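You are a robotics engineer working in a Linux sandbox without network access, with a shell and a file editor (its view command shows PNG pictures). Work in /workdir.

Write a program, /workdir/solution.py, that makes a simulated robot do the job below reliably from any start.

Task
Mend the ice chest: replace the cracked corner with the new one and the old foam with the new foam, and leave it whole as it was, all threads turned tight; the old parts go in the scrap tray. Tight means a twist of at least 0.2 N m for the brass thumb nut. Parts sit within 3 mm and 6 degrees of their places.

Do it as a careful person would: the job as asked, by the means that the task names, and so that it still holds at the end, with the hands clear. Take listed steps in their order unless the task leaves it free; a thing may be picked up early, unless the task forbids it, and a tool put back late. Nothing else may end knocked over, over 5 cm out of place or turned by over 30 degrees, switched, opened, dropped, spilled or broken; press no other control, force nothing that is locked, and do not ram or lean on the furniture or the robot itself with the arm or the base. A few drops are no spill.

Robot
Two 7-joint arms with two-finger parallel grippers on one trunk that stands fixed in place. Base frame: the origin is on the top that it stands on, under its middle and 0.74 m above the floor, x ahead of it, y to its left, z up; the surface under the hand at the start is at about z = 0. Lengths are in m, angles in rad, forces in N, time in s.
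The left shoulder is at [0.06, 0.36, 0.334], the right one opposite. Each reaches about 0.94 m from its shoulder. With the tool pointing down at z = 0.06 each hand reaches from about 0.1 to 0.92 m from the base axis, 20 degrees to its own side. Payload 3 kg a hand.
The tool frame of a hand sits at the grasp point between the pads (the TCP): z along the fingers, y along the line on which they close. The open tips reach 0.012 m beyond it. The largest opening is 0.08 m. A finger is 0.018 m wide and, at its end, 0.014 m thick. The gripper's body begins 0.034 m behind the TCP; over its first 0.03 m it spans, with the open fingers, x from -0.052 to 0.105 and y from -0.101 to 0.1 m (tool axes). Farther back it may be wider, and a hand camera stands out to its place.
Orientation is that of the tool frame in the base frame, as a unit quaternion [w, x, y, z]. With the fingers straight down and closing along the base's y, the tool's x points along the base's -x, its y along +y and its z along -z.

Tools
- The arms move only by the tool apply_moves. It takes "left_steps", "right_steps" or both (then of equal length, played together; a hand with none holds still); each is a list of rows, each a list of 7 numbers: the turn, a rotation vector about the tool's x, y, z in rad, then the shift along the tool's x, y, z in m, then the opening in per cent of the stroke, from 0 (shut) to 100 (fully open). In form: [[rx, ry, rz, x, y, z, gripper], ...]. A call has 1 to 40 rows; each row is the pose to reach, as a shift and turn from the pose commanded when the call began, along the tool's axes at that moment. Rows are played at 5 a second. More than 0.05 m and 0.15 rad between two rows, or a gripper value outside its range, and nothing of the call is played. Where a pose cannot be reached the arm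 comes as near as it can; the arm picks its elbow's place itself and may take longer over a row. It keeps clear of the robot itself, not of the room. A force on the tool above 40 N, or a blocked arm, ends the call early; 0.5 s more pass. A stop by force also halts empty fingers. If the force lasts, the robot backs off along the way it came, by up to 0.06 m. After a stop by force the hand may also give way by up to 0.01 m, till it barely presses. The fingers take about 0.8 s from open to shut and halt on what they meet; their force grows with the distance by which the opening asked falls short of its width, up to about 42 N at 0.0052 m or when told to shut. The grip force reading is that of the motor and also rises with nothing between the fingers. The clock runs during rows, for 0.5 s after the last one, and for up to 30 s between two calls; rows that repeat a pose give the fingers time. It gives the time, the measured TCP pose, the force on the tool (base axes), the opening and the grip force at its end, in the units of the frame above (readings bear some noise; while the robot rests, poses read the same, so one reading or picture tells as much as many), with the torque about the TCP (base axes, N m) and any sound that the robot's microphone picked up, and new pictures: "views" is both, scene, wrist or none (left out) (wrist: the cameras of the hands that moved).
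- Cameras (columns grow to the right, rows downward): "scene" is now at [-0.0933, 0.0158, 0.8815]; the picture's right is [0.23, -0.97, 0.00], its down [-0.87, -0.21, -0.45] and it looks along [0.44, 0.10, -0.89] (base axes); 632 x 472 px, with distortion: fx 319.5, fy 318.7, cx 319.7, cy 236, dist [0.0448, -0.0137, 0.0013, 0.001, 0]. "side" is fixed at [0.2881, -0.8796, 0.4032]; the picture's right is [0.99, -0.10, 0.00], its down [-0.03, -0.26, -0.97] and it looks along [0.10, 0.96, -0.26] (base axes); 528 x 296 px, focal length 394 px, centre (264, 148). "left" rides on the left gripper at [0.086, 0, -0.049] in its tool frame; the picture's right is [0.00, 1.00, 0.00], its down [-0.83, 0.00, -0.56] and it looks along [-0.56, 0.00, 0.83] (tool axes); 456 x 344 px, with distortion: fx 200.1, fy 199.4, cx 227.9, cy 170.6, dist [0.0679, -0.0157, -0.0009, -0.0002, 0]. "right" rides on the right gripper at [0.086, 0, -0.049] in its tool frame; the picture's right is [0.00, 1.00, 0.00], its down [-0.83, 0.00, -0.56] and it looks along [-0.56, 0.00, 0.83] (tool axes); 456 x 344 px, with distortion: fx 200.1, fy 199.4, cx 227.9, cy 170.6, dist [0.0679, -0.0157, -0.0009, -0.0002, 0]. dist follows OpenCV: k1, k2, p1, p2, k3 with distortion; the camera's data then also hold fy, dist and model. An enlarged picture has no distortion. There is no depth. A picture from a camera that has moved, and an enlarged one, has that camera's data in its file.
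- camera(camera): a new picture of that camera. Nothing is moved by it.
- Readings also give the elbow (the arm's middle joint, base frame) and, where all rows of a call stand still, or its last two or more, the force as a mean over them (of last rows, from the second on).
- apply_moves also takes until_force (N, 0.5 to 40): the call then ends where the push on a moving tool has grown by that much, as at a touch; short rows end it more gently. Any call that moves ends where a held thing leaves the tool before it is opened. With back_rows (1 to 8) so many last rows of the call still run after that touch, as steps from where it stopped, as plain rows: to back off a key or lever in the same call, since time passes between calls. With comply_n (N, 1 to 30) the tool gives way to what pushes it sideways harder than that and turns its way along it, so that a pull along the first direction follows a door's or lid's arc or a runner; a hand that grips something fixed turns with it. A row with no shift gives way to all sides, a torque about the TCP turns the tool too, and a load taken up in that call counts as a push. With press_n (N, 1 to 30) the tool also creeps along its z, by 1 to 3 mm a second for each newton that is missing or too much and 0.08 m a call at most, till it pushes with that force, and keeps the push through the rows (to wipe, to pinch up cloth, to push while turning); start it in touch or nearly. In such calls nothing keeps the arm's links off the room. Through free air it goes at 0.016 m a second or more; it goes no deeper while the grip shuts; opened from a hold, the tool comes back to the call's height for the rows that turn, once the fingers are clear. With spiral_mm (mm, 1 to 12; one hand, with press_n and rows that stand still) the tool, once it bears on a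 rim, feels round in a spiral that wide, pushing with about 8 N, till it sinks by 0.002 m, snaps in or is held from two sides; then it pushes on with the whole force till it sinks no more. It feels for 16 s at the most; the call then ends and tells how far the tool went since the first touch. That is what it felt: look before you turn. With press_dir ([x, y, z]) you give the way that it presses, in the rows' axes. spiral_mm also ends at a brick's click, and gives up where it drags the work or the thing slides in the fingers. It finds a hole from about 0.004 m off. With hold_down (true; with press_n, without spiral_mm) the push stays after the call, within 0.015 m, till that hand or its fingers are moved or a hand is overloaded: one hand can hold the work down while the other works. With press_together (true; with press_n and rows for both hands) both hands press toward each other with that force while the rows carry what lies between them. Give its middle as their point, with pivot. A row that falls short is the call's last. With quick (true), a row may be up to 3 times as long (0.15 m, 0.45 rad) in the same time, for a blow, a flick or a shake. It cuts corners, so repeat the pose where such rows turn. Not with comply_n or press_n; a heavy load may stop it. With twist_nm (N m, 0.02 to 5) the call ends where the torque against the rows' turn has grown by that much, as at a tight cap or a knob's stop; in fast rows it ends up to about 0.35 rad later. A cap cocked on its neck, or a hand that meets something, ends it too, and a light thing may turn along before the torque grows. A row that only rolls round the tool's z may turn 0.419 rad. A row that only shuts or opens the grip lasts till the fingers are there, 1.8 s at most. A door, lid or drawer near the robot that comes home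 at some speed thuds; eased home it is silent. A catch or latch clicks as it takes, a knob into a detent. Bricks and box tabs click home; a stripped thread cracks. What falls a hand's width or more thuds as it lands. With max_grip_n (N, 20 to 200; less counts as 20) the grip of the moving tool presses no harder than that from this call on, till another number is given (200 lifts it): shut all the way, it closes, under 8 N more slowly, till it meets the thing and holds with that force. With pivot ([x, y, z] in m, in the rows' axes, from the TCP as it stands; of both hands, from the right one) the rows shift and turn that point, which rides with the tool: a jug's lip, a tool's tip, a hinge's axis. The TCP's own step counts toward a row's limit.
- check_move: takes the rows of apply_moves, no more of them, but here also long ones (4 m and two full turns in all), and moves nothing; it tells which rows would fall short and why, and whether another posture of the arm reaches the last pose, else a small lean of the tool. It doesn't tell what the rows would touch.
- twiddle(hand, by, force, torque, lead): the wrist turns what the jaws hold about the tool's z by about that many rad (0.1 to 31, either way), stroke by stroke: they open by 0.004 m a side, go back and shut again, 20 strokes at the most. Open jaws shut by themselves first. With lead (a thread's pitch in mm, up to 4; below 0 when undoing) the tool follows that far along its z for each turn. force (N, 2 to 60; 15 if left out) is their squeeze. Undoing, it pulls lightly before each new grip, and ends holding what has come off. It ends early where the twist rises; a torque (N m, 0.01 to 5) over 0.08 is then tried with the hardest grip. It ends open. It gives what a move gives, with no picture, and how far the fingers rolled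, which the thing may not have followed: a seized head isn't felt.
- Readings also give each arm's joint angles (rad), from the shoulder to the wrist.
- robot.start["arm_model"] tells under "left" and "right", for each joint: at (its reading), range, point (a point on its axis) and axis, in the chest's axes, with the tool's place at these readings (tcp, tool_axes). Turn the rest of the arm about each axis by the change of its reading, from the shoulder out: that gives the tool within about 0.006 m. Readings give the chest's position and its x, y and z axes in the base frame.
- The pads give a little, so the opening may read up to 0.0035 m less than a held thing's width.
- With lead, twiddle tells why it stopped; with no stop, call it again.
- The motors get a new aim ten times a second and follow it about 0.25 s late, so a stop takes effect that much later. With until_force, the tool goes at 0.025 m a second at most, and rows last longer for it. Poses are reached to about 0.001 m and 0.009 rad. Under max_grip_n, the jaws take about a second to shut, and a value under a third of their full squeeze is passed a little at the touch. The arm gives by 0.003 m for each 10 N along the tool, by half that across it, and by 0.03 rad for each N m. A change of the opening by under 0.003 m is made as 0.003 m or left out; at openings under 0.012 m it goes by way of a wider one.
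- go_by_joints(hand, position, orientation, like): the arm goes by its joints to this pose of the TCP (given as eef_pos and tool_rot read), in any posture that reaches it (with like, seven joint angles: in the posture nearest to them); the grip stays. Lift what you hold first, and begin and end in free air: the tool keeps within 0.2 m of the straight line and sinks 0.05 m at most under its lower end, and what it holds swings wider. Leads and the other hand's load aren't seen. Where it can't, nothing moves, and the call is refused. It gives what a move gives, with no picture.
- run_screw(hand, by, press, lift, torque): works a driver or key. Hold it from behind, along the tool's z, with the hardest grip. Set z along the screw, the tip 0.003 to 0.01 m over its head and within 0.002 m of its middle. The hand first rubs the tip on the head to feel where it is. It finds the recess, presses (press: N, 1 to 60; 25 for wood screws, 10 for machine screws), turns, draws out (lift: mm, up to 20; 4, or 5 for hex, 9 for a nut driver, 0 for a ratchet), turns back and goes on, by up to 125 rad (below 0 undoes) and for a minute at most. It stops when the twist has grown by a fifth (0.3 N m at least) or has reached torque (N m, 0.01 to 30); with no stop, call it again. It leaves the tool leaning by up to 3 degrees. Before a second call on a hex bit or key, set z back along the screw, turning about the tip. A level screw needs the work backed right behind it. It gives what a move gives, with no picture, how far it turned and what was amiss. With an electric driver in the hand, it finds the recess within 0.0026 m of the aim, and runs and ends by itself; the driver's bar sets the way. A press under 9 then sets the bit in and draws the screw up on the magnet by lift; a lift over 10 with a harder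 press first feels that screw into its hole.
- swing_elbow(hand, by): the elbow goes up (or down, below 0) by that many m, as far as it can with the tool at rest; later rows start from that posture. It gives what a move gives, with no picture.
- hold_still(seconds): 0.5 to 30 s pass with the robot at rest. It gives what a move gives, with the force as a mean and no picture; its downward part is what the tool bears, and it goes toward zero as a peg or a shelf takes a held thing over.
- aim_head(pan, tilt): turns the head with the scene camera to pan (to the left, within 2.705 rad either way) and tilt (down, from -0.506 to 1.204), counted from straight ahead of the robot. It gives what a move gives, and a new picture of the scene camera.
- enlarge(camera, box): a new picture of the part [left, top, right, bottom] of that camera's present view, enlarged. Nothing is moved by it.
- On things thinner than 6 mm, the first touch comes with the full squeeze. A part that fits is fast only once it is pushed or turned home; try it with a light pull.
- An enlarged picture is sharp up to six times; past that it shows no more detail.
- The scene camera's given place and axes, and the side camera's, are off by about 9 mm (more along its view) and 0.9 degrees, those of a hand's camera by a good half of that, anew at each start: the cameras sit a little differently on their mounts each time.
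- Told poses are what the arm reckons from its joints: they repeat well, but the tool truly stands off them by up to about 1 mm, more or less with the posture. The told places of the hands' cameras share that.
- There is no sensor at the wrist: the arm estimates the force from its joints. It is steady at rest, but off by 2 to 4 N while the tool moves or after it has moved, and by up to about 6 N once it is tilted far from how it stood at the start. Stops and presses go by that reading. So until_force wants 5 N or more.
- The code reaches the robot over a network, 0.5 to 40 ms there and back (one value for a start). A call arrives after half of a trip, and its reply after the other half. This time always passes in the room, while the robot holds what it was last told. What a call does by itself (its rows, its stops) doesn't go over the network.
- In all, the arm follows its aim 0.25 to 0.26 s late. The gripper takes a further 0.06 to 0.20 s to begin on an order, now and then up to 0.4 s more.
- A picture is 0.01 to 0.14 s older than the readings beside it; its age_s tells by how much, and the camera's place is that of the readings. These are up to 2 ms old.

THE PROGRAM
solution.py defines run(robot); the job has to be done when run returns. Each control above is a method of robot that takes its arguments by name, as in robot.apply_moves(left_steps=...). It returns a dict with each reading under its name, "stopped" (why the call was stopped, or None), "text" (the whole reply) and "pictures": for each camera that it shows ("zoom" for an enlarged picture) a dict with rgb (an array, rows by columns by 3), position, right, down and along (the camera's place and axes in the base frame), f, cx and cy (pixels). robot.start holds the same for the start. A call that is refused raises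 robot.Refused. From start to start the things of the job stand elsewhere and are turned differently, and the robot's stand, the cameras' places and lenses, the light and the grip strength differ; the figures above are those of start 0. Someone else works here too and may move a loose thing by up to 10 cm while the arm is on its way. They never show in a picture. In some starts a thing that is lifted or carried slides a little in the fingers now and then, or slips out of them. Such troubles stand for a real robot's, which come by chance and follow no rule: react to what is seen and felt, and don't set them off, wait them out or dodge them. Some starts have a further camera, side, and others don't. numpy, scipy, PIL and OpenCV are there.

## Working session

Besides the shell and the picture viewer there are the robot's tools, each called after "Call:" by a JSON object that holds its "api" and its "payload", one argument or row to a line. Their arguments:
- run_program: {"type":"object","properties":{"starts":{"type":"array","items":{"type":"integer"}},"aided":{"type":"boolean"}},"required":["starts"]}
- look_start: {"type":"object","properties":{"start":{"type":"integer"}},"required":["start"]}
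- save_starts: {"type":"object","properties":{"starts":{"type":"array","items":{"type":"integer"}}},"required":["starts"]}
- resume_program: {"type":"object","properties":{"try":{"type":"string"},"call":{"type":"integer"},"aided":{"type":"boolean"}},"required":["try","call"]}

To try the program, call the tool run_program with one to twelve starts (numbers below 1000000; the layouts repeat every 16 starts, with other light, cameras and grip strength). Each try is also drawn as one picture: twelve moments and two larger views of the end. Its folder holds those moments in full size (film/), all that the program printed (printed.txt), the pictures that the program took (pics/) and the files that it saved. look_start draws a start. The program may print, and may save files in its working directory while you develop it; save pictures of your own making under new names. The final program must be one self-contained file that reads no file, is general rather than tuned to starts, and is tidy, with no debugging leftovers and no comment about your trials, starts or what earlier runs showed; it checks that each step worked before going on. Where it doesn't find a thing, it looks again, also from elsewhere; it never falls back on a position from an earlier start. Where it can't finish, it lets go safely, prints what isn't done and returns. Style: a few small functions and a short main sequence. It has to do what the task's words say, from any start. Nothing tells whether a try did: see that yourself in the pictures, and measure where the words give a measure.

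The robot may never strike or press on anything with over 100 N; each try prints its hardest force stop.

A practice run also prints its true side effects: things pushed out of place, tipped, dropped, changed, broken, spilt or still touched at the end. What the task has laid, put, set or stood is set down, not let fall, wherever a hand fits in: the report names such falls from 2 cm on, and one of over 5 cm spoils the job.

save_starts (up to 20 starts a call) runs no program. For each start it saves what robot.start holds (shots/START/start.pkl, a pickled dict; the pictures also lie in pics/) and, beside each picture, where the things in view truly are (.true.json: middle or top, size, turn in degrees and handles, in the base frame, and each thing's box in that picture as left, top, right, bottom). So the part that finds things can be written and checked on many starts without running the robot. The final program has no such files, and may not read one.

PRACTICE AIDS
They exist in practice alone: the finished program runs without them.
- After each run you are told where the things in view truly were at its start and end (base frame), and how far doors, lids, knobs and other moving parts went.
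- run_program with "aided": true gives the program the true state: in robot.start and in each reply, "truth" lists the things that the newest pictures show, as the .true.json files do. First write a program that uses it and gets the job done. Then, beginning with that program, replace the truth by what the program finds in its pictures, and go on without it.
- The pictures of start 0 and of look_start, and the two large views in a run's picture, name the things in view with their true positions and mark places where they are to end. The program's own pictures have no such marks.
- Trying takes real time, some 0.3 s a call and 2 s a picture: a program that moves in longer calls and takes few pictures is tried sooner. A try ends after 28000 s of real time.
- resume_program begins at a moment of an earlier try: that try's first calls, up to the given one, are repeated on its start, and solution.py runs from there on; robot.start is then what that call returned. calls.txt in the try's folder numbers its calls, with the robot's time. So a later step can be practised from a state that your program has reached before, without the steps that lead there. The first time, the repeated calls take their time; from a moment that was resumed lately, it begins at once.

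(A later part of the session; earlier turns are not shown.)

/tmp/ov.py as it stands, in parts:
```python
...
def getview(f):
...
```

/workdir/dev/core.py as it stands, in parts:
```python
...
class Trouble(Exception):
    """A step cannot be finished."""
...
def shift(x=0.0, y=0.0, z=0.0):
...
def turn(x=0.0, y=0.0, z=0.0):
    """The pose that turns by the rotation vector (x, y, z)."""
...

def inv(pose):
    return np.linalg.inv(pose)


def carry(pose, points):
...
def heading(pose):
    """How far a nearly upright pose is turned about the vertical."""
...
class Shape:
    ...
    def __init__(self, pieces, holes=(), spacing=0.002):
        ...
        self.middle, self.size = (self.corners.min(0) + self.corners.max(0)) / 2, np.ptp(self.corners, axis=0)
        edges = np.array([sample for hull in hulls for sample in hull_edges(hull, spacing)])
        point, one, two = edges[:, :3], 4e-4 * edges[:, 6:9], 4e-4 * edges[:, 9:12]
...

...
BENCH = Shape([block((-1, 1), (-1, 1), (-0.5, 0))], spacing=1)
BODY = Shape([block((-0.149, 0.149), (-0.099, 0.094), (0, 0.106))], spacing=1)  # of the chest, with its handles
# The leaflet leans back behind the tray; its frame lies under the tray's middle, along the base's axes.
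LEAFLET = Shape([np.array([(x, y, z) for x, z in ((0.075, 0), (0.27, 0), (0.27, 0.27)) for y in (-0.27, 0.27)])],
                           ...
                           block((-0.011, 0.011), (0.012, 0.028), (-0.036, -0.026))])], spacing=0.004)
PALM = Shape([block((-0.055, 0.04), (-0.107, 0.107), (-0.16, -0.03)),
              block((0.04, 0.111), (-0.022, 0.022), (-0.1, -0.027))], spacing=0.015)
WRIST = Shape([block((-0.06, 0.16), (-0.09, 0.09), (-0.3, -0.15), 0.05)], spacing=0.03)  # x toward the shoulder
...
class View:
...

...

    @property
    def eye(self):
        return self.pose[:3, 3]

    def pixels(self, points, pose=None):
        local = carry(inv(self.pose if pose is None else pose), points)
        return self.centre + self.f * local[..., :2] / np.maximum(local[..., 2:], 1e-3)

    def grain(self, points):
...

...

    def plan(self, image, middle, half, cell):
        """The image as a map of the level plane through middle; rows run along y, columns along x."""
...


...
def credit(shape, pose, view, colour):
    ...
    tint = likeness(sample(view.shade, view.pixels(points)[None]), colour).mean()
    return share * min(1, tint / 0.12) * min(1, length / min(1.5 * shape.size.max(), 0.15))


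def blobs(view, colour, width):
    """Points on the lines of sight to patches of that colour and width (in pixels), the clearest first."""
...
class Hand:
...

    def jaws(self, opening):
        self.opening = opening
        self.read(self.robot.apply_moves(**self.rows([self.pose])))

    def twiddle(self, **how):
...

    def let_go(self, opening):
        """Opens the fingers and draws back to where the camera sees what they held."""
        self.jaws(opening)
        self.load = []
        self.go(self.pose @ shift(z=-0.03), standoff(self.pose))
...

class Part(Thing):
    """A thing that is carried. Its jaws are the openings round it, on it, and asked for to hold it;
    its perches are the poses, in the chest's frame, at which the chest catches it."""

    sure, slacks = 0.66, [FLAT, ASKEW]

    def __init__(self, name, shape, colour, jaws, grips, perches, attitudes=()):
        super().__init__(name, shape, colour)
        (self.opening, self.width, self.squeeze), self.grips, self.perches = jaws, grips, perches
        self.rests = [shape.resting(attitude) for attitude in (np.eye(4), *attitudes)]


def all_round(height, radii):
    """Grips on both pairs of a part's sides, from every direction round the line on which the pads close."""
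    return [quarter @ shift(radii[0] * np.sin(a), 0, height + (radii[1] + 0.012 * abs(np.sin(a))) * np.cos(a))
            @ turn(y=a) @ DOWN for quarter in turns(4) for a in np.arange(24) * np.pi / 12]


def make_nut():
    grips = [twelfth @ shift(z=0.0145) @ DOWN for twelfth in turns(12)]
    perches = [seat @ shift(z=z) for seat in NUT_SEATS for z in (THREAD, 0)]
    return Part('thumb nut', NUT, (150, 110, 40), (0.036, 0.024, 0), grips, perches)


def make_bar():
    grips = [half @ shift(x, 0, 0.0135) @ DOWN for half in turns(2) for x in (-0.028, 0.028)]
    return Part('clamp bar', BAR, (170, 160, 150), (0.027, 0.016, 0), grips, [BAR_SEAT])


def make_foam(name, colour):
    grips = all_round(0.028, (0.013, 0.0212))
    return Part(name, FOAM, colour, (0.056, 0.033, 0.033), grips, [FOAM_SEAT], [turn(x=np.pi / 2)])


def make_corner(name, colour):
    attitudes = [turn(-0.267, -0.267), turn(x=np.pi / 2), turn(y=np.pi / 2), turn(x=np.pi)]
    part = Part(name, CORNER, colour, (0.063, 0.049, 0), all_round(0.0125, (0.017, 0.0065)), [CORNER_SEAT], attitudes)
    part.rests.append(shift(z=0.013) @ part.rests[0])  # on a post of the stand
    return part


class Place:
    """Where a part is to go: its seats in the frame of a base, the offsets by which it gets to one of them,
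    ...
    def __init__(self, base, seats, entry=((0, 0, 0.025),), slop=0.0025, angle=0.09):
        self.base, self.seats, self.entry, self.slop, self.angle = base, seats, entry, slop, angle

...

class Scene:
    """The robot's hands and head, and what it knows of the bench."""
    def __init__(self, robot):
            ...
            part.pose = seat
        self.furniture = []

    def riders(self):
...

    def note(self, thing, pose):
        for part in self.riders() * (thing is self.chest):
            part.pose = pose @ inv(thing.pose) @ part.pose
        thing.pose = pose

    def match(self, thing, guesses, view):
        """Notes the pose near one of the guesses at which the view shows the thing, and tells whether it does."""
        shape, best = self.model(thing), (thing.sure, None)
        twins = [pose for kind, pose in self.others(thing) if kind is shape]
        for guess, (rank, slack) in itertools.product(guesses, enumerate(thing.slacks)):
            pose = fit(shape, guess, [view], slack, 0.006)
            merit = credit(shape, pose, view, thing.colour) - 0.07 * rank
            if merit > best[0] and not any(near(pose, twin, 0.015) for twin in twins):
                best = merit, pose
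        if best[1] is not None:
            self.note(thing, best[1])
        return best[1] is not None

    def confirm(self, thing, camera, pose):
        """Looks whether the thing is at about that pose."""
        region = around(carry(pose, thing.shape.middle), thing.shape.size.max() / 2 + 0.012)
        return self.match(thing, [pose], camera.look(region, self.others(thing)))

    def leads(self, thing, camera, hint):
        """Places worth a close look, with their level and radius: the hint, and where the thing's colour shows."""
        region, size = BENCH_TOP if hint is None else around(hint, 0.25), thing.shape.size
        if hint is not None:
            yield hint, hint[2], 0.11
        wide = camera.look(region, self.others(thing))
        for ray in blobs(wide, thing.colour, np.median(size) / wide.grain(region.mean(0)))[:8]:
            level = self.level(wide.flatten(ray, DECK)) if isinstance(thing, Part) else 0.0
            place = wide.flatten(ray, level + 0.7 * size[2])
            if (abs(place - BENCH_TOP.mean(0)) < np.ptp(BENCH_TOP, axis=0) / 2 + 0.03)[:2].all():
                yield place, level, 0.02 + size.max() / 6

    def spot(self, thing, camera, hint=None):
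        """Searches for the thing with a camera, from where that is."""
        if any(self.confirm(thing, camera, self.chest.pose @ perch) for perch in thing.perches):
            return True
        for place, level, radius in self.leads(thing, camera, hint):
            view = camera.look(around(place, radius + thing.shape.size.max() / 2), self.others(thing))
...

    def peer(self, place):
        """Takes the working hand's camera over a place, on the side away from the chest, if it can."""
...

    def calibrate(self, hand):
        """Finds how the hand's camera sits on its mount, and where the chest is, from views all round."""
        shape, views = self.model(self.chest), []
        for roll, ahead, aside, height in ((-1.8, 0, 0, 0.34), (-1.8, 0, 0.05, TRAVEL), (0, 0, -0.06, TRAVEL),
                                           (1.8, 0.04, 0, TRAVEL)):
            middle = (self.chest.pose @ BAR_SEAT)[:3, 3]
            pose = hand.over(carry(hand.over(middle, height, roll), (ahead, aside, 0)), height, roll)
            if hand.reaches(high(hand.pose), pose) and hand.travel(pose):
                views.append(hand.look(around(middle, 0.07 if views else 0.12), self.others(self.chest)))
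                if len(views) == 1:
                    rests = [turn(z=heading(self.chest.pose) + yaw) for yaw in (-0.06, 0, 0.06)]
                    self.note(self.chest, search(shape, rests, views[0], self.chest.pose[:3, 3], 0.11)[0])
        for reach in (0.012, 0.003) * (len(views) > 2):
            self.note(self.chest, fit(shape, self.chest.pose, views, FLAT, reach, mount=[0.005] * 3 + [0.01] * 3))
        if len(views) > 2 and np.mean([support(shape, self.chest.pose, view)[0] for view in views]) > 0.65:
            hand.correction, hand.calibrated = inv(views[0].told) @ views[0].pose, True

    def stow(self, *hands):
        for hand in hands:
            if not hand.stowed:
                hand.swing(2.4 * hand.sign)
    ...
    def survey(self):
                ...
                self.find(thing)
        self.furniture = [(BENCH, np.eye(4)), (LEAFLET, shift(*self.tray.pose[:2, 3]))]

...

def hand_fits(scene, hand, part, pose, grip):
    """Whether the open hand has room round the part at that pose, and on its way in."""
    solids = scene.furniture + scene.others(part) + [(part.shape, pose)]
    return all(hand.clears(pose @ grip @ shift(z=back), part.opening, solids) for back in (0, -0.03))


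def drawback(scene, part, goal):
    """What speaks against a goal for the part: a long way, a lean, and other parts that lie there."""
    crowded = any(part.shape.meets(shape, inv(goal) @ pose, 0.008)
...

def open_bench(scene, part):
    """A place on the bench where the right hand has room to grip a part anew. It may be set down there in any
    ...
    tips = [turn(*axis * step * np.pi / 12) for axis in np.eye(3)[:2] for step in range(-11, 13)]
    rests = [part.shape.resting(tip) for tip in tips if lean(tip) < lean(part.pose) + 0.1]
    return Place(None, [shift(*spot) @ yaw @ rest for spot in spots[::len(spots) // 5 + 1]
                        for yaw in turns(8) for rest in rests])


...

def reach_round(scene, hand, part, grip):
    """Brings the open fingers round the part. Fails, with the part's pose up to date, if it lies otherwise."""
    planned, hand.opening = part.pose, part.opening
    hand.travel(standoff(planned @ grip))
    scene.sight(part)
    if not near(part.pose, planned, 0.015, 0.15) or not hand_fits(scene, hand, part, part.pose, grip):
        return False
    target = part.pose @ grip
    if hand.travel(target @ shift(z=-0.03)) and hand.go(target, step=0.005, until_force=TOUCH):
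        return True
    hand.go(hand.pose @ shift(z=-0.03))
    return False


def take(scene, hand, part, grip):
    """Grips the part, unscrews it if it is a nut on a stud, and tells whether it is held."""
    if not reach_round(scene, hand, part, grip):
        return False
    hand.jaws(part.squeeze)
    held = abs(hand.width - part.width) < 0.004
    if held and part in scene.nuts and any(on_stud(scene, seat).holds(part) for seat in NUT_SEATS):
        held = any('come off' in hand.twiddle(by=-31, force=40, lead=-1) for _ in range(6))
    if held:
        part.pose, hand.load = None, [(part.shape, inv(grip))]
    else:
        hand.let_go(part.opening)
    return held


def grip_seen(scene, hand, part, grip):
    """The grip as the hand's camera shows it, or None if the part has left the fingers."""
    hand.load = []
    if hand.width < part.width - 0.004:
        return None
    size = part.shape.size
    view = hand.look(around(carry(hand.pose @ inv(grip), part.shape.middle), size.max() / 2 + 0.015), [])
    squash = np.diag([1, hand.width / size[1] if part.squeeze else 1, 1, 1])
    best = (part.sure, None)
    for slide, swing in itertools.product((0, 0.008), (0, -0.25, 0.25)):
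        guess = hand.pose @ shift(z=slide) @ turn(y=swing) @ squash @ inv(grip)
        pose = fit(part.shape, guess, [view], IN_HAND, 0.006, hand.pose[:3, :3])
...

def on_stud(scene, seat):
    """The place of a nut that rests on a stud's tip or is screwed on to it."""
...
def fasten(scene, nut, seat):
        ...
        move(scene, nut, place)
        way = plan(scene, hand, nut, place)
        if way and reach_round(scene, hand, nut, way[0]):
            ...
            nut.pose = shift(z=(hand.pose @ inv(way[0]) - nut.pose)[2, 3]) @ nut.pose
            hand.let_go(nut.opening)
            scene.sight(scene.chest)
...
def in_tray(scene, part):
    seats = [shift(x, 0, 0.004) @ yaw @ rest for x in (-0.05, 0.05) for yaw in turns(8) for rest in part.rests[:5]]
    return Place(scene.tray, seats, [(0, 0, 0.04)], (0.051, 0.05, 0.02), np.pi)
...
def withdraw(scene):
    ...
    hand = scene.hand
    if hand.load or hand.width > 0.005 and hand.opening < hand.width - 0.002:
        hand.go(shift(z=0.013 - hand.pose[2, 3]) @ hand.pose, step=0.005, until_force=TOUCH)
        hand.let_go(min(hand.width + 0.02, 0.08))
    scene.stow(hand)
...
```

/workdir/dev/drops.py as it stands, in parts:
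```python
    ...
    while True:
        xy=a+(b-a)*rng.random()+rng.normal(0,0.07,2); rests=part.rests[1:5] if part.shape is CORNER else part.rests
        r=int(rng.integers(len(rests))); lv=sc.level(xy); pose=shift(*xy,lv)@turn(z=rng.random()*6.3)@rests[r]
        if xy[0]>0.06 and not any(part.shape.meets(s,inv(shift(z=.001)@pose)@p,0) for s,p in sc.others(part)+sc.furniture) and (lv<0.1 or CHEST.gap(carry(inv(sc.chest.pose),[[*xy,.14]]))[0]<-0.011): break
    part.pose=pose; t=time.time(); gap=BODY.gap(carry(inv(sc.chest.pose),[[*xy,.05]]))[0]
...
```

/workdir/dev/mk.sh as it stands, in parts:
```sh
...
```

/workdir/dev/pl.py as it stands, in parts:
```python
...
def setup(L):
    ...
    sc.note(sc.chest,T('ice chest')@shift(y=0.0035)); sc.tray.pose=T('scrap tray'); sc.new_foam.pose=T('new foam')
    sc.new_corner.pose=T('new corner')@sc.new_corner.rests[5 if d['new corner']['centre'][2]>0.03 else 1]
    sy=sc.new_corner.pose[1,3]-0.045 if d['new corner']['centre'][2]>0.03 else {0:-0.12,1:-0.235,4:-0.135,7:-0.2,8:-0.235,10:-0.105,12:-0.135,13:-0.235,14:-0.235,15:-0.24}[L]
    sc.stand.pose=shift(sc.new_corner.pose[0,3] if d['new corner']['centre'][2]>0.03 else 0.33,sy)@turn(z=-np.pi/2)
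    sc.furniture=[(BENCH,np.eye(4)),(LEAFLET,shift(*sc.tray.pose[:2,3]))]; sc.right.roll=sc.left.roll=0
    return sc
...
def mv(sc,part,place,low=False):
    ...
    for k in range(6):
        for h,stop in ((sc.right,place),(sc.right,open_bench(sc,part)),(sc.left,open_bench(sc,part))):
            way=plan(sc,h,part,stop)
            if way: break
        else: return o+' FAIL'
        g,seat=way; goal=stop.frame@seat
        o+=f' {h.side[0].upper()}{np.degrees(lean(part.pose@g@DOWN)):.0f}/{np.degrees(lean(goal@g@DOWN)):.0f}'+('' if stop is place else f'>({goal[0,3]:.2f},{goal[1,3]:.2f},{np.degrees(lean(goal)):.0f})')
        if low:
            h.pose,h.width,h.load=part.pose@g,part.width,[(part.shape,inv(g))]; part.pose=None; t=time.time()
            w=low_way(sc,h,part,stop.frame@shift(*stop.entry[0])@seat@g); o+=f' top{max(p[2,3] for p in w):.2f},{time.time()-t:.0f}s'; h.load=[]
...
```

```bash
cd /workdir; cp -r src /tmp/src_v2; python - <<'EOF'
import re
def sub(f, a, b, n=1):
    s=open(f).read(); assert s.count(a)>=1, (f,a); assert n!=1 or s.count(a)==1, (f,a,s.count(a)); open(f,'w').write(s.replace(a,b))
A,B,C,D,E=[f'src/{n}.py' for n in ('a_geometry','b_shapes','c_vision','d_hand','e_job')]
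sub(A,'''def inv(pose):''','''def lying(*down):
    """The attitude in which that direction of a thing points down."""
    return turn(*Rotation.align_vectors([(0, 0, -1)], [down])[0].as_rotvec())


def inv(pose):''')
sub(A,'''        edges = np.array([sample for hull''','''        self.heart = (self.pieces[0].min(0) + self.pieces[0].max(0)) / 2  # the middle of its main piece
        edges = np.array([sample for hull''')
sub(B,'''BODY = Shape([block((-0.149, 0.149), (-0.099, 0.094), (0, 0.106))], spacing=1)  # of the chest, with its handles
''','''BODY = Shape([block((-0.137, 0.137), (-0.092, 0.092), (0, 0.106), 0.014),  # of the chest, with handles and latch
              block((-0.15, 0.15), (-0.044, 0.044), (0.055, 0.09)), block((-0.018, 0.018), (-0.1, 0), (0.015, 0.055))],
             spacing=0.01)
ARM_FOOT = Shape([disc(0.08, (0, 0.3))], spacing=0.05)
''')
sub(B,'''PALM = Shape([block((-0.055, 0.04), (-0.107, 0.107), (-0.16, -0.03)),
              block((0.04, 0.111), (-0.022, 0.022), (-0.1, -0.027))], spacing=0.015)''',
'''PALM = Shape([block((-0.053, 0.036), (-0.105, 0.105), (-0.16, -0.031)),
              block((0.036, 0.109), (-0.02, 0.02), (-0.1, -0.029))], spacing=0.015)''')
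sub(C,"min(1, length / min(1.5 * shape.size.max(), 0.15))","min(1, length / shape.size.sum())")
sub(C,'''def blobs(''','''def likeliest(matches, least=0.0):
    """The best of the (credit, pose) pairs, of which no more are drawn once one is plain; no pose if none has
    the least credit."""
    best = least, None
    for match in matches:
        best = max(best, match, key=lambda pair: pair[0])
        if best[0] > 0.84:
            break
    return best


def blobs(''')
sub(D,'''    def jaws(self, opening):
        self.opening = opening
        self.read(self.robot.apply_moves(**self.rows([self.pose])))
''','''    @property
    def holding(self):
        return self.opening == 0 and self.width > 0.003

    def jaws(self, opening, force=200):
        self.opening = opening
        self.read(self.robot.apply_moves(**self.rows([self.pose] * 3), max_grip_n=force))
''')
sub(D,'''    def let_go(self, opening):
        """Opens the fingers and draws back to where the camera sees what they held."""
        self.jaws(opening)
''','''    def let_go(self, opening):
        """Opens the fingers and draws back to where the camera sees what they held."""
        self.jaws(min(max(opening, self.width + 0.008), 0.08))
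''')
s=open(E).read()
def between(a,b,new):
    global s
    i=s.index(a); j=s.index(b,i) if b else len(s); s=s[:i]+new+s[j:]
between('class Part(Thing):','class Place:','''class Part(Thing):
    """A thing that is carried. Its grips are tool poses in its frame, its perches the poses in the chest's frame
    at which the chest catches it, and its downs the directions on which it may lie."""

    sure, slacks = 0.66, [FLAT, ASKEW]

    def __init__(self, name, shape, colour, grips, perches, downs):
        super().__init__(name, shape, colour)
        self.grips, self.perches, self.soft = grips, perches, shape is FOAM
        self.rests = [shape.resting(lying(*down)) for down in [(0, 0, -1)] + downs]

    def opening(self, grip):
        """How far the jaws open to go round the part at a grip."""
        x, y, z = carry(inv(grip), self.shape.edges[:, :3]).T
        return min(2 * abs(y[(abs(x) < 0.02) & (z < 0.014)]).max(initial=0) + 0.013, 0.08)

    def loose_grips(self):
        """Grips from any side, which need not sit square on the part but will do to fetch it from a tight spot."""
        top, (x, y, _) = carry(self.pose, self.shape.corners)[:, 2].max(), carry(self.pose, self.shape.heart)
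        bites = [inv(self.pose) @ shift(x, y, top - depth) @ yaw @ shift(x=aside) @ turn(y=tilt) @ DOWN
                 for yaw in turns(24) for depth in (0.002, 0.009, 0.02) for tilt in (-0.6, -0.3, 0, 0.4, 0.8)
                 for aside in (0, np.sign(tilt or -1) * np.median(self.shape.size) / 3)]
        return [bite @ shift(z=-0.006) for bite in bites if self.shape.gap(bite[None, :3, 3]) < 0]


def all_round(height, radii):
    """Grips on both pairs of a part's sides, from every direction round the line on which the pads close."""
    return [quarter @ shift(radii[0] * np.sin(a), 0, height + (radii[1] + 0.012 * abs(np.sin(a))) * np.cos(a))
            @ turn(y=a) @ DOWN for quarter in turns(4) for a in np.arange(24) * np.pi / 12]


def make_nut():
    grips = [twelfth @ shift(z=0.0145) @ DOWN for twelfth in turns(12)]
    perches = [seat @ shift(z=z) for seat in NUT_SEATS for z in (THREAD, 0)]
    return Part('thumb nut', NUT, (150, 110, 40), grips, perches, [(1, 0, 0)])


def make_bar():
    grips = [half @ shift(x, 0, 0.0135) @ DOWN for half in turns(2) for x in (-0.028, 0.028)]
    return Part('clamp bar', BAR, (170, 160, 150), grips, [BAR_SEAT], [(0, 1, 0)])


def make_foam(name, colour):
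    return Part(name, FOAM, colour, all_round(0.028, (0.013, 0.0212)), [FOAM_SEAT], [(1, 0, 0)])


def make_corner(name, colour):
    downs = [(-0.27, 0.27, -0.92), (0, -1, 0), (1, 0, 0), (-0.9, -0.43, 0), (0.43, 0.9, 0), (0, 0, 1)]
    part = Part(name, CORNER, colour, all_round(0.0125, (0.017, 0.0065)), [CORNER_SEAT], downs)
    part.rests.append(shift(z=0.013) @ part.rests[0])  # on a post of the stand
    return part


''')
s=s.replace("self.base, self.seats, self.entry, self.slop, self.angle = base, seats, entry, slop, angle","self.base, self.seats, self.entry, self.slop, self.angle = base, seats, entry, np.array(slop), angle")
s=s.replace("        self.furniture = []\n","        self.furniture = [(BENCH, np.eye(4))] + [(ARM_FOOT, shift(*hand.shoulder)) for hand in (self.left, self.right)]\n")
s=s.replace("self.furniture = [(BENCH, np.eye(4)), (LEAFLET, shift(*self.tray.pose[:2, 3]))]","self.furniture.append((LEAFLET, shift(*self.tray.pose[:2, 3])))")
between('    def note(self','    def peer(self','''    def note(self, thing, pose):
        """Takes down the thing's pose, if there is one, and tells whether there is."""
        if pose is not None:
            for part in self.riders() * (thing is self.chest):
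                part.pose = pose @ inv(thing.pose) @ part.pose
            thing.pose = pose
        return pose is not None

    def match(self, thing, guesses, view):
        """The credit and the pose of the best match near one of the guesses that lies in no other solid."""
        shape, best = self.model(thing), (0.0, None)
        solids = self.furniture + [solid for solid in self.others(thing) if solid[0] in (CHEST, BODY, shape)]
        for guess, (rank, slack) in itertools.product(guesses, enumerate(thing.slacks)):
            pose = fit(shape, guess, [view], slack, max(0.006, shape.size.max() / 25))
            merit = credit(shape, pose, view, thing.colour) - 0.07 * rank
            if merit > best[0] and all(kind.gap(carry(inv(where) @ pose, [shape.heart])) > -0.004
                                       for kind, where in solids):
                best = merit, pose
        return best

    def confirm(self, thing, camera, pose):
        """Looks whether the thing is at about that pose."""
        region = around(carry(pose, thing.shape.middle), thing.shape.size.max() / 2 + 0.012)
        merit, pose = self.match(thing, [pose], camera.look(region, self.others(thing)))
        return merit > thing.sure and self.note(thing, pose)

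    def leads(self, thing, camera, hint):
        """Places worth a close look, with their level and radius: the hint, and where the thing's colour shows."""
        region, size = BENCH_TOP if hint is None else around(hint, 0.25), thing.shape.size
        if hint is not None:
            yield hint, hint[2], 0.11
        wide = camera.look(region, self.others(thing))
        for ray in blobs(wide, thing.colour, np.median(size) / wide.grain(region.mean(0)))[:8]:
            level = self.level(wide.flatten(ray, DECK)) if isinstance(thing, Part) else 0.0
            place = wide.flatten(ray, level + thing.shape.corners[:, 2].max() * 0.8)
            if (abs(place - BENCH_TOP.mean(0)) < np.ptp(BENCH_TOP, axis=0) / 2 + 0.03)[:2].all():
                yield place, level, 0.015 + size.max() / 4

    def follow(self, thing, camera, place, level, radius):
        """The best match for the thing within the radius of a place."""
        view = camera.look(around(place, radius + thing.shape.size.max() / 2), self.others(thing))
        rests = [shift(z=level) @ yaw @ rest for rest in thing.rests for yaw in turns(48)]
        return self.match(thing, search(self.model(thing), rests, view, place, radius)[:2], view)

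    def spot(self, thing, camera, hint=None):
        """Searches for the thing with a camera, from where that is."""
        matches = (self.follow(thing, camera, *lead) for lead in self.leads(thing, camera, hint))
        return (any(self.confirm(thing, camera, self.chest.pose @ perch) for perch in thing.perches)
                or self.note(thing, likeliest(matches, thing.sure)[1]))

''')
between('    def calibrate(self','    def stow(self','''    def calibrate(self, hand):
        """Finds how the hand's camera sits on its mount, and where the chest is, from views all round."""
        shape, views, seen = self.model(self.chest), [], []
        for roll, ahead, aside, height in ((-1.8, 0, 0, 0.34), (-1.8, 0, 0.05, TRAVEL), (0, 0, -0.06, TRAVEL),
                                           (1.8, 0.04, 0, TRAVEL)):
            middle = (self.chest.pose @ BAR_SEAT)[:3, 3]
            pose = hand.over(carry(hand.over(middle, height, roll), (ahead, aside, 0)), height, roll)
            if hand.reaches(high(hand.pose), pose) and hand.travel(pose):
                view = hand.look(around(middle, 0.07 if views else 0.12), self.others(self.chest))
                found = chest_seen(shape, self.chest.pose, view, 0.04 if views else 0.11)
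                if found is not None:
                    views.append(view), seen.append(found)
                    self.note(self.chest, shift(*found[:2, 3]) @ turn(z=heading(found)))
                elif not views:
                    return
        pose = hand_eye(shape, self.chest.pose, views, seen) if len(views) > 2 else None
        if self.note(self.chest, pose):
            hand.correction, hand.calibrated = inv(views[0].told) @ views[0].pose, True

''')
s=s.replace('''class Scene:''','''def chest_seen(shape, rough, view, radius):
    """The pose, near the rough one, that the chest seems to have in a view whose camera may be off; or None."""
    rests = [turn(z=heading(rough) + yaw) for yaw in (-0.06, 0, 0.06)]
    poses = [fit(shape, pose, [view], ASKEW, 0.01) for pose in search(shape, rests, view, rough[:3, 3], radius)[:2]]
    return likeliest(((support(shape, pose, view)[0], pose) for pose in poses), 0.62)[1]


def hand_eye(shape, rough, views, seen):
    """Corrects the camera in views that each show the chest at a pose of their own, till they agree. Gives the
    pose on which they agree, or None."""
    misses = np.concatenate([((rough - pose) @ BAR_SEAT)[:3, 3] for pose in seen])
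    levers = np.vstack([np.hstack([view.pose[:3, :3], -np.eye(3)[:, :2]]) for view in views])
    offsets = np.linalg.lstsq(levers, misses, rcond=0.05)[0]
    pose = shift(*offsets[3:]) @ rough
    for view in views:
        view.pose = view.pose @ shift(*offsets[:3])
    for reach in (0.008, 0.003):
        pose = fit(shape, pose, views, FLAT, reach, mount=[0.005] * 3 + [0.01] * 3)
    return pose if min(support(shape, pose, view)[0] for view in views) > 0.6 else None


class Scene:''')
between('def hand_fits(','def drawback(','''def hand_fits(scene, hand, part, pose, grip):
    """Whether the hand has room round the part at that pose, on its way in, and to close on the part alone."""
    solids, opening = scene.furniture + scene.others(part), part.opening(grip)
    return (all(hand.clears(pose @ grip @ shift(z=back), opening, solids + [(part.shape, pose)]) for back in (0, -0.03))
            and hand.clears(pose @ grip, opening - 0.014, solids))


''')
between('def plan(','def open_bench(','''def plan(scene, hand, part, grips, place):
    """The easiest of the grips and of the seats by which the hand gets the part to the place, or None."""
    takes = [(hand.strain(part.pose @ grip) + 30 * part.opening(grip), grip) for grip in grips]
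    takes = (take for take in sorted(takes, key=lambda take: take[0])
             if take[0] < np.inf and hand_fits(scene, hand, part, part.pose, take[1]))
    takes = list(itertools.islice(takes, 30))
    goals = [(drawback(scene, part, place.frame @ seat), seat) for seat in place.seats * bool(takes)]
    ways = [(strain + 1.3 * hand.strain(place.frame @ seat @ grip) + cost, grip, seat)
            for strain, grip in takes for cost, seat in goals]
    refusals = collections.Counter()
    for cost, grip, seat in sorted(ways, key=lambda way: way[0]):
        if cost < np.inf and refusals[id(grip)] < 6 and hand_fits(scene, hand, part, place.frame @ seat, grip):
            scene.bring_out(hand)
            source, target = part.pose @ grip, place.frame @ seat @ grip
            there = [high(hand.pose), high(standoff(source)), source @ shift(z=-0.03), source, high(source)]
            if hand.reaches(*there, high(target), target):
                return grip, seat
            refusals[id(grip)] += 1 if hand.reaches(*there) else 6
    return None


''')
s=s.replace('''    rests = [part.shape.resting(tip) for tip in tips if lean(tip) < lean(part.pose) + 0.1]
    return Place(None, [shift(*spot) @ yaw @ rest for spot in spots[::len(spots) // 5 + 1]
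                        for yaw in turns(8) for rest in rests])
''','''    rests = [part.shape.resting(tip) for tip in tips + [lying(*-part.pose[2, :3])] if lean(tip) < lean(part.pose) + 0.1]
    return Place(None, [shift(*spot) @ yaw @ rest for spot in spots[::len(spots) // 5 + 1]
                        for yaw in turns(8) for rest in rests], slop=0.02)


def best_way(scene, part, place):
    """The hand, place, grip and seat for the part's next move: to the place, or else to the open bench."""
    way = plan(scene, scene.right, part, part.grips, place)
    if way:
        return scene.right, place, *way
    stop = open_bench(scene, part)
    for grips, hand in itertools.product((part.grips, part.loose_grips()), (scene.right, scene.left)):
        way = plan(scene, hand, part, grips, stop)
        if way:
            return hand, stop, *way
    raise Trouble(f'no hand gets at the {part.name}')
''')
between('def reach_round(','def on_stud(','''def reach_round(scene, hand, part, grip):
    """Brings the open fingers round the part. Fails, with the part's pose up to date, if it lies otherwise."""
    planned, hand.opening = part.pose, part.opening(grip)
    hand.travel(standoff(planned @ grip))
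    scene.sight(part)
    if not near(part.pose, planned, 0.015, 0.15) or not hand_fits(scene, hand, part, part.pose, grip):
        return False
    target = part.pose @ grip
    if hand.travel(target @ shift(z=-0.03)) and hand.go(target, step=0.005, until_force=TOUCH):
        return True
    hand.go(hand.pose @ shift(z=-0.03))
    return False


def take(scene, hand, part, grip):
    """Grips the part, unscrews it if it is a nut on a stud, and tells whether it is held."""
    if not reach_round(scene, hand, part, grip):
        return False
    hand.jaws(0, 20 if part.soft else 200)
    held = hand.holding
    if held and part in scene.nuts and any(on_stud(scene, seat).holds(part) for seat in NUT_SEATS):
        held = any('come off' in hand.twiddle(by=-31, force=40, lead=-1) for _ in range(6))
    if held:
        part.pose, hand.load = None, [(part.shape, inv(grip))]
    else:
        hand.let_go(part.opening(grip))
    return held


def grip_seen(hand, part, grip):
    """The grip as the hand's camera shows it, or the given one if the picture does not tell."""
    hand.load, size = [], part.shape.size
    view = hand.look(around(carry(hand.pose @ inv(grip), part.shape.middle), size.max() / 2 + 0.015), [])
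    squash = np.diag([1, hand.width / size[1] if part.soft else 1, 1, 1])
    guesses = (hand.pose @ shift(z=slide) @ turn(y=swing) @ squash @ inv(grip)
               for slide in (0, 0.008) for swing in (0, -0.25, 0.25))
    poses = (fit(part.shape, guess, [view], IN_HAND, 0.006, hand.pose[:3, :3]) for guess in guesses)
    pose = likeliest(((credit(part.shape, pose, view, part.colour), pose) for pose in poses), part.sure)[1]
    if pose is not None:
        grip = grip @ squash @ inv(grip) @ inv(pose) @ hand.pose
    hand.load = [(part.shape, inv(grip))]
    return grip


def lower(hand, place, seat, grip):
    """Takes the held part in to its seat, and tells whether it got there before it met anything."""
    for offset in (*place.entry, (0, 0, -0.0005)):
        if not hand.go(place.frame @ shift(*offset) @ seat @ grip, step=0.005, until_force=TOUCH):
            break
    return near(hand.pose, place.frame @ seat @ grip, place.slop.min())


def put(scene, hand, part, grip, place, seat):
    """Carries the held part to a seat of the place, or back if it does not go in, and lets go there.
    Notes where the part then lies, wherever that is."""
    source, opening = hand.pose, part.opening(grip)
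    for _ in range(4):
        arrived = hand.go(*low_way(scene, hand, part, place.frame @ shift(*place.entry[0]) @ seat @ grip))
        if not hand.holding:
            break
        grip = grip_seen(hand, part, grip)
        if arrived and (place.base is None or scene.sight(place.base)) and lower(hand, place, seat, grip):
            break
    else:
        hand.go(*low_way(scene, hand, part, shift(z=0.03) @ source))
        hand.go(source, step=0.005, until_force=TOUCH)
    if hand.holding:
        part.pose = hand.pose @ inv(grip)
        hand.let_go(opening)
        scene.sight(part)
    else:
        hand.load = []
        scene.find(part, hand.pose[:3, 3])


def move(scene, part, place):
    """Brings the part to the place."""
    for _ in range(14):
        if place.holds(part):
            return
        hand, stop, grip, seat = best_way(scene, part, place)
        if not hand.calibrated:
            scene.calibrate(hand)
        if take(scene, hand, part, grip):
            put(scene, hand, part, grip, stop, seat)
    raise Trouble(f'the {part.name} does not get to its place')


''')
s=s.replace("way = plan(scene, hand, nut, place)","way = plan(scene, hand, nut, nut.grips, place)").replace("hand.let_go(nut.opening)","hand.let_go(nut.opening(way[0]))")
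s=s.replace("for rest in part.rests[:5]]","for rest in part.rests[:7]]")
s=s.replace('''    if hand.load or hand.width > 0.005 and hand.opening < hand.width - 0.002:''','''    if hand.holding:''').replace("hand.let_go(min(hand.width + 0.02, 0.08))","hand.let_go(hand.width + 0.025)")
open(E,'w').write(s)
EOF
dev/mk.sh final
cat > /tmp/cal2.py <<'EOF'
import sys,re; sys.path.insert(0,'/workdir/dev')
from tools import *
from core import *
shape=joined([(CHEST,np.eye(4)),(NUT,NUT_SEATS[0]),(NUT,NUT_SEATS[1]),(BAR,BAR_SEAT),(CORNER,CORNER_SEAT),(FOAM,FOAM_SEAT)])
for run in sys.argv[1:]:
    R=f'/workdir/runs/{run}/'; log=open(R+'log.txt').read()
    x,y,yaw=map(float,re.search(r'truth ice chest (\S+) (\S+) \S+ (\S+)',log).groups()); true=shift(x,y)@turn(z=np.radians(yaw))@shift(y=0.0035)
    pics=[p for p in (loadpic(f[:-4]) for f in sorted(glob.glob(R+'pics/0[0-6]*_zoom.png'))) if p['position'][2]<0.6][:4]
    rough=shift(0.012,-0.01)@true; views=[];seen=[]; t=time.time(); o=''
    for p in pics:
        v=View(p); f=chest_seen(shape,rough,v,0.04 if views else 0.11)
        if f is not None: views.append(v); seen.append(f); rough=shift(*f[:2,3])@turn(z=heading(f)); o+=f' {support(shape,f,v)[0]:.2f}'
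        else: o+=' none'
    pose=hand_eye(shape,rough,views,seen) if len(views)>2 else None
    print(run,o,'|',[round(float(support(shape,pose,v)[0]),2) for v in views] if pose is not None else None, pose is not None and ((pose-true)[:2,3]*1000).round(1), views and (inv(views[0].told)@views[0].pose)[:3,3]*1000,f'{time.time()-t:.0f}s',flush=True)
EOF
export OMP_NUM_THREADS=1; python /tmp/cal2.py 011_start160 011_start161 011_start162 011_start168 011_start173 010_start167 009_start167 009_start160
```

```text
011_start160  0.91 0.68 0.88 0.85 | [0.9, 0.84, 0.87, 0.83] [-0.5  0.6] [ 4.5087 -3.816  -9.3585] 3s
011_start161  0.89 0.90 0.81 0.86 | [0.89, 0.92, 0.81, 0.86] [-0.5  0.1] [-0.5947 -7.0007 -3.3302] 3s
011_start162  0.91 0.87 0.88 0.79 | [0.91, 0.87, 0.87, 0.83] [ 0.3 -0.1] [-0.643  -4.4309 10.0425] 3s
011_start168  0.89 0.84 0.84 0.87 | [0.89, 0.83, 0.83, 0.86] [-0.8  0.5] [-0.586   2.8152  4.7622] 3s
011_start173  0.91 0.90 0.85 0.82 | [0.9, 0.9, 0.85, 0.83] [ 0.3 -0. ] [-2.6052 -4.2281  5.1653] 3sTraceback (most recent call last):
  File "/tmp/cal2.py", line 7, in <module>
    x,y,yaw=map(float,re.search(r'truth ice chest (\S+) (\S+) \S+ (\S+)',log).groups()); true=shift(x,y)@turn(z=np.radians(yaw))@shift(y=0.0035)
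                      ^^^^^^^^^^^^^^^^^^^^^^^^^^^^^^^^^^^^^^^^^^^^^^^^^^^^^^^^^^^^^^
AttributeError: 'NoneType' object has no attribute 'groups'
```

```bash
cd /workdir; cat > dev/heads.py <<'EOF'
from pl import *
import re
class Crop:
    def __init__(s,p): s.p=p
    def look(s,points,blockers):
        v=View(s.p); px=v.pixels(points); size=np.array(v.rgb.shape[1::-1]); lo=np.clip(px.min(0),0,size-40).astype(int); hi=np.clip(px.max(0),lo+40,size).astype(int)
        k=min(2.0,640/max(hi-lo)); q=dict(s.p); q['rgb']=cv2.resize(v.rgb[lo[1]:hi[1],lo[0]:hi[0]],None,fx=k,fy=k,interpolation=cv2.INTER_CUBIC)
        q['f']=v.f*k; q['cx'],q['cy']=(v.centre-lo+0.5)*k-0.5
        return View(q,blockers=blockers)
if __name__=='__main__':
  st=load('/workdir/shots/0/start.pkl')
  for R in sorted(glob.glob('/workdir/runs/0[01][7891]_*'))[int(sys.argv[1])::2]:
    L=int(R.split('start')[1])%16; tr=setup(L)
    pics=[p for p in (loadpic(f[:-4]) for f in sorted(glob.glob(R+'/pics/0[0-3]*_zoom.png'))) if p['position'][2]>0.6]
    if not pics: continue
    cam=Crop(min(pics,key=lambda p:p['f'])); sc=Scene(Fake(st)); o=R[14:]; t0=time.time()
    for n in ('chest','tray','stand','new_foam','new_corner'):
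        t=getattr(sc,n); ms=[]
        def gen():
            for lead in sc.leads(t,cam,None):
                m=sc.follow(t,cam,*lead); ms.append(round(float(m[0]),2)); yield m
        ok=sc.note(t,likeliest(gen(),t.sure)[1])
        o+=f' | {n[-4:]} '+(f'{np.linalg.norm((t.middle-getattr(tr,n).middle)[:2])*1000:.0f}mm' if ok else 'NO')+f' {sorted(ms)[::-1][:2]}'
    print(o,f'{time.time()-t0:.0f}s',flush=True)
EOF
python - <<'EOF'
s=open('/workdir/dev/pl.py').read()
s=s.replace("sc.new_corner.rests[5 if","sc.new_corner.rests[7 if").replace("sc.furniture=[(BENCH,np.eye(4)),(LEAFLET,shift(*sc.tray.pose[:2,3]))]","sc.furniture.append((LEAFLET,shift(*sc.tray.pose[:2,3])))")
s=s.replace("part.rests[1:5]","part.rests[1:7]")
s=s.replace('''        for h,stop in ((sc.right,place),(sc.right,open_bench(sc,part)),(sc.left,open_bench(sc,part))):
            way=plan(sc,h,part,stop)
            if way: break
        else: return o+' FAIL'
        g,seat=way; goal=stop.frame@seat
''','''        try: h,stop,g,seat=best_way(sc,part,place)
        except Trouble: return o+' FAIL'
        goal=stop.frame@seat; o+=' ~'*(not any(g is x for x in part.grips))
''').replace("h.pose,h.width,h.load=part.pose@g,part.width,","h.pose,h.width,h.load=part.pose@g,part.opening(g)-0.013,")
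open('/workdir/dev/pl.py','w').write(s)
s=open('/workdir/dev/drops.py').read().replace("part.rests[1:5]","part.rests[1:7]").replace("for s,p in sc.others(part)+sc.furniture)","for s,p in sc.others(part)+sc.furniture)")
open('/workdir/dev/drops.py','w').write(s)
EOF
cd dev; export OMP_NUM_THREADS=1; (python heads.py 0 > /tmp/h0.txt 2>&1 &  python heads.py 1 > /tmp/h1.txt 2>&1; wait); cat /tmp/h0.txt /tmp/h1.txt
```

```text
Still running in the background as job /tmp/bash_jobs.1000/b8d409e84326 (pid 4288).
```

```bash
cat /tmp/h0.txt /tmp/h1.txt
```

```text
007_start100 | hest 24mm [0.69, 0.47] | tray 30mm [0.64, 0.24] | tand 29mm [0.68, 0.68] | foam 26mm [0.9] | rner 23mm [0.84] 27s
007_start102 | hest NO [0.55, 0.5] | tray 16mm [0.66] | tand 12mm [0.61, 0.53] | foam 11mm [0.78, 0.29] | rner 12mm [0.73, 0.54] 52s
007_start104 | hest 20mm [0.58, 0.49] | tray 24mm [0.58, 0.39] | tand 19mm [0.7, 0.7] | foam 22mm [0.9] | rner 18mm [0.83, 0.58] 54s
007_start108 | hest 20mm [0.81, 0.47] | tray 19mm [0.7, 0.17] | tand 19mm [0.66, 0.66] | foam 16mm [0.9] | rner 10mm [0.76, 0.49] 49s
007_start110 | hest 7mm [0.62, 0.48] | tray 10mm [0.76, 0.25] | tand 11mm [0.68, 0.53] | foam 9mm [0.91] | rner 3mm [0.87] 26s
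007_start112 | hest 7mm [0.69, 0.44] | tray 6mm [0.69, 0.36] | tand 23mm [0.72, 0.71] | foam 8mm [0.91] | rner 8mm [0.9] 26s
008_start1 | hest 3mm [0.79, 0.48] | tray 8mm [0.77, 0.38] | tand 7mm [0.8, 0.8] | foam 6mm [0.95] | rner 5mm [0.79, 0.53] 50s
008_start13 | hest 11mm [0.83, 0.48] | tray 12mm [0.76, 0.3] | tand 12mm [0.78, 0.78] | foam 12mm [0.85] | rner 13mm [0.86] 30s
008_start4 | hest 17mm [0.65, 0.56] | tray 15mm [0.62, 0.18] | tand 17mm [0.65, 0.65] | foam 15mm [0.92] | rner 17mm [0.87] 28s
009_start160 | hest 5mm [0.71, 0.48] | tray 14mm [0.63, 0.29] | tand 8mm [0.68, 0.68] | foam 10mm [0.89] | rner 12mm [0.84] 29s
009_start162 | hest 25mm [0.81, 0.45] | tray 24mm [0.64, 0.35] | tand 23mm [0.62, 0.44] | foam 24mm [0.76] | rner 30mm [0.73, 0.59] 55s
011_start160 | hest 5mm [0.7, 0.51] | tray 14mm [0.59, 0.29] | tand 8mm [0.67, 0.67] | foam 10mm [0.88] | rner 13mm [0.84] 28s
011_start162 | hest 25mm [0.81, 0.44] | tray 24mm [0.63, 0.36] | tand 22mm [0.61, 0.43] | foam 23mm [0.77] | rner 30mm [0.7, 0.58] 48s
011_start168 | hest 15mm [0.74, 0.54] | tray 16mm [0.58, 0.49] | tand 16mm [0.66, 0.66] | foam 16mm [0.98] | rner 18mm [0.82, 0.49] 62s
007_start101 | hest NO [0.54, 0.43] | tray 34mm [0.58, 0.37] | tand NO [0.48, 0.4] | foam 26mm [0.79, 0.43] | rner 27mm [0.77, 0.49] 52s
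007_start103 | hest 9mm [0.74, 0.58] | tray 7mm [0.67, 0.4] | tand 21mm [0.75, 0.75] | foam 8mm [0.93] | rner 11mm [0.93] 34s
007_start106 | hest 7mm [0.67, 0.51] | tray 9mm [0.74, 0.25] | tand 10mm [0.63, 0.63] | foam 9mm [0.98] | rner 12mm [0.73, 0.41] 54s
007_start109 | hest 13mm [0.83, 0.47] | tray 17mm [0.68, 0.32] | tand 17mm [0.73, 0.73] | foam 13mm [0.92] | rner 12mm [0.88] 31s
007_start111 | hest NO [0.5, 0.49] | tray NO [0.47] | tand 28mm [0.55, 0.55] | foam 19mm [0.78, 0.5] | rner 15mm [0.69, 0.54] 49s
007_start113 | hest 10mm [0.6, 0.48] | tray 17mm [0.69] | tand 16mm [0.67, 0.67] | foam 11mm [0.89] | rner 11mm [0.75, 0.53] 48s
008_start10 | hest 17mm [0.74, 0.48] | tray 16mm [0.72, 0.32] | tand 22mm [0.67, 0.67] | foam 19mm [0.98] | rner 14mm [0.73, 0.49] 51s
008_start15 | hest 12mm [0.7, 0.43] | tray 14mm [0.68, 0.41] | tand 14mm [0.71, 0.71] | foam 14mm [0.78, 0.52] | rner 10mm [0.78, 0.41] 61s
008_start8 | hest 21mm [0.62, 0.52] | tray 31mm [0.59, 0.39] | tand 24mm [0.68, 0.68] | foam 22mm [0.91] | rner 22mm [0.86] 31s
009_start161 | hest 13mm [0.76, 0.45] | tray 18mm [0.59] | tand 14mm [0.76, 0.76] | foam 17mm [0.9] | rner 17mm [0.77, 0.54] 50s
009_start167 | hest 9mm [0.65, 0.55] | tray 9mm [0.78, 0.39] | tand 8mm [0.71, 0.71] | foam 10mm [0.96] | rner 12mm [0.87] 31s
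011_start161 | hest 13mm [0.74, 0.49] | tray 18mm [0.6] | tand 15mm [0.74, 0.74] | foam 17mm [0.91] | rner 17mm [0.78, 0.45] 46s
011_start167 | hest 9mm [0.64, 0.53] | tray 9mm [0.76, 0.4] | tand 8mm [0.71, 0.71] | foam 10mm [0.96] | rner 12mm [0.88] 33s
```

```bash
pkill -f heads.py; cd /workdir; grep -h -E "v[0-9]+ TRAY" runs/011_start1{62,68,73}/log.txt | cut -c1-70; python - <<'EOF'
import sys; sys.path.insert(0,'/tmp')
from ov import *
import re
ims=[]
for r in ('011_start162','011_start168'):
    ns=sorted({int(x) for x in re.findall(r'v(\d+) TRAY',open(f'/workdir/runs/{r}/log.txt').read())})
    for n in ns[:3]:
        v,d=getview(f'/workdir/runs/{r}/v{n:03d}.pkl'); p=fit(TRAY,d['fit'],[v],(0.01,0.01,0.015,0.01,0.01,0.1)); print(r,n,support(TRAY,d['fit'],v),support(TRAY,p,v),fmt(p))
        ims.append(overlay(v,[(TRAY,p)],530/max(v.rgb.shape)*1.0+0.2)[:480,:620])
sheet(ims,3,scale=0.9)
EOF
```

```text
[  21.4]    v2 TRAY cr 0.67 sh 0.67 len 1.447 tint 0.53 (435.1,-221.0,
[ 499.0]    v22 TRAY cr 0.69 sh 0.69 len 0.593 tint 0.22 (459.8,-222.1
[ 521.1]    v28 TRAY cr 0.75 sh 0.75 len 1.091 tint 0.14 (459.6,-219.5
[  20.0]    v2 TRAY cr 0.63 sh 0.63 len 1.374 tint 0.60 (465.8,-205.4,
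[ 499.6]    v23 TRAY cr 0.57 sh 0.57 len 0.478 tint 0.22 (459.6,-220.1
[ 524.5]    v29 TRAY cr 0.74 sh 0.74 len 1.104 tint 0.15 (459.7,-220.1
[  21.0]    v2 TRAY cr 0.76 sh 0.76 len 1.634 tint 0.57 (427.3,-212.7,
[ 509.2]    v23 TRAY cr 0.62 sh 0.62 len 0.572 tint 0.33 (443.3,-218.3
[ 534.1]    v29 TRAY cr 0.75 sh 0.75 len 0.951 tint 0.31 (443.9,-216.2
011_start162 2 (np.float64(0.6735621957061813), np.float64(1.4466509081643426)) (np.float64(0.7176411875275176), np.float64(1.5427438088771717)) [ 0.4382 -0.2222 -0.0039] yaw=90.51 tilt=1.0
011_start162 22 (np.float64(0.6858393657589901), np.float64(0.5925402803851496)) (np.float64(0.7452874155884269), np.float64(0.6551513899867232)) [ 0.4608 -0.2204 -0.0021] yaw=-89.75 tilt=0.9
011_start162 28 (np.float64(0.748235162851396), np.float64(1.0912087601308573)) (np.float64(0.7490203324600619), np.float64(1.0630708410536083)) [ 0.4594 -0.2197  0.0007] yaw=-89.99 tilt=0.6
011_start168 2 (np.float64(0.6347149096147473), np.float64(1.374444367834381)) (np.float64(0.7664427886976345), np.float64(1.655479268906848)) [ 0.4707 -0.2077 -0.0065] yaw=89.54 tilt=1.3
011_start168 23 (np.float64(0.5720947295770749), np.float64(0.47827198562085993)) (np.float64(0.7194841659186308), np.float64(0.6181062857890187)) [ 0.4611 -0.2176 -0.0015] yaw=89.98 tilt=2.3
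011_start168 29 (np.float64(0.7376225396696653), np.float64(1.1041305310367986)) (np.float64(0.740553499652546), np.float64(1.1085178188816018)) [ 0.4597 -0.2201 -0.0004] yaw=90.40 tilt=0.0
```

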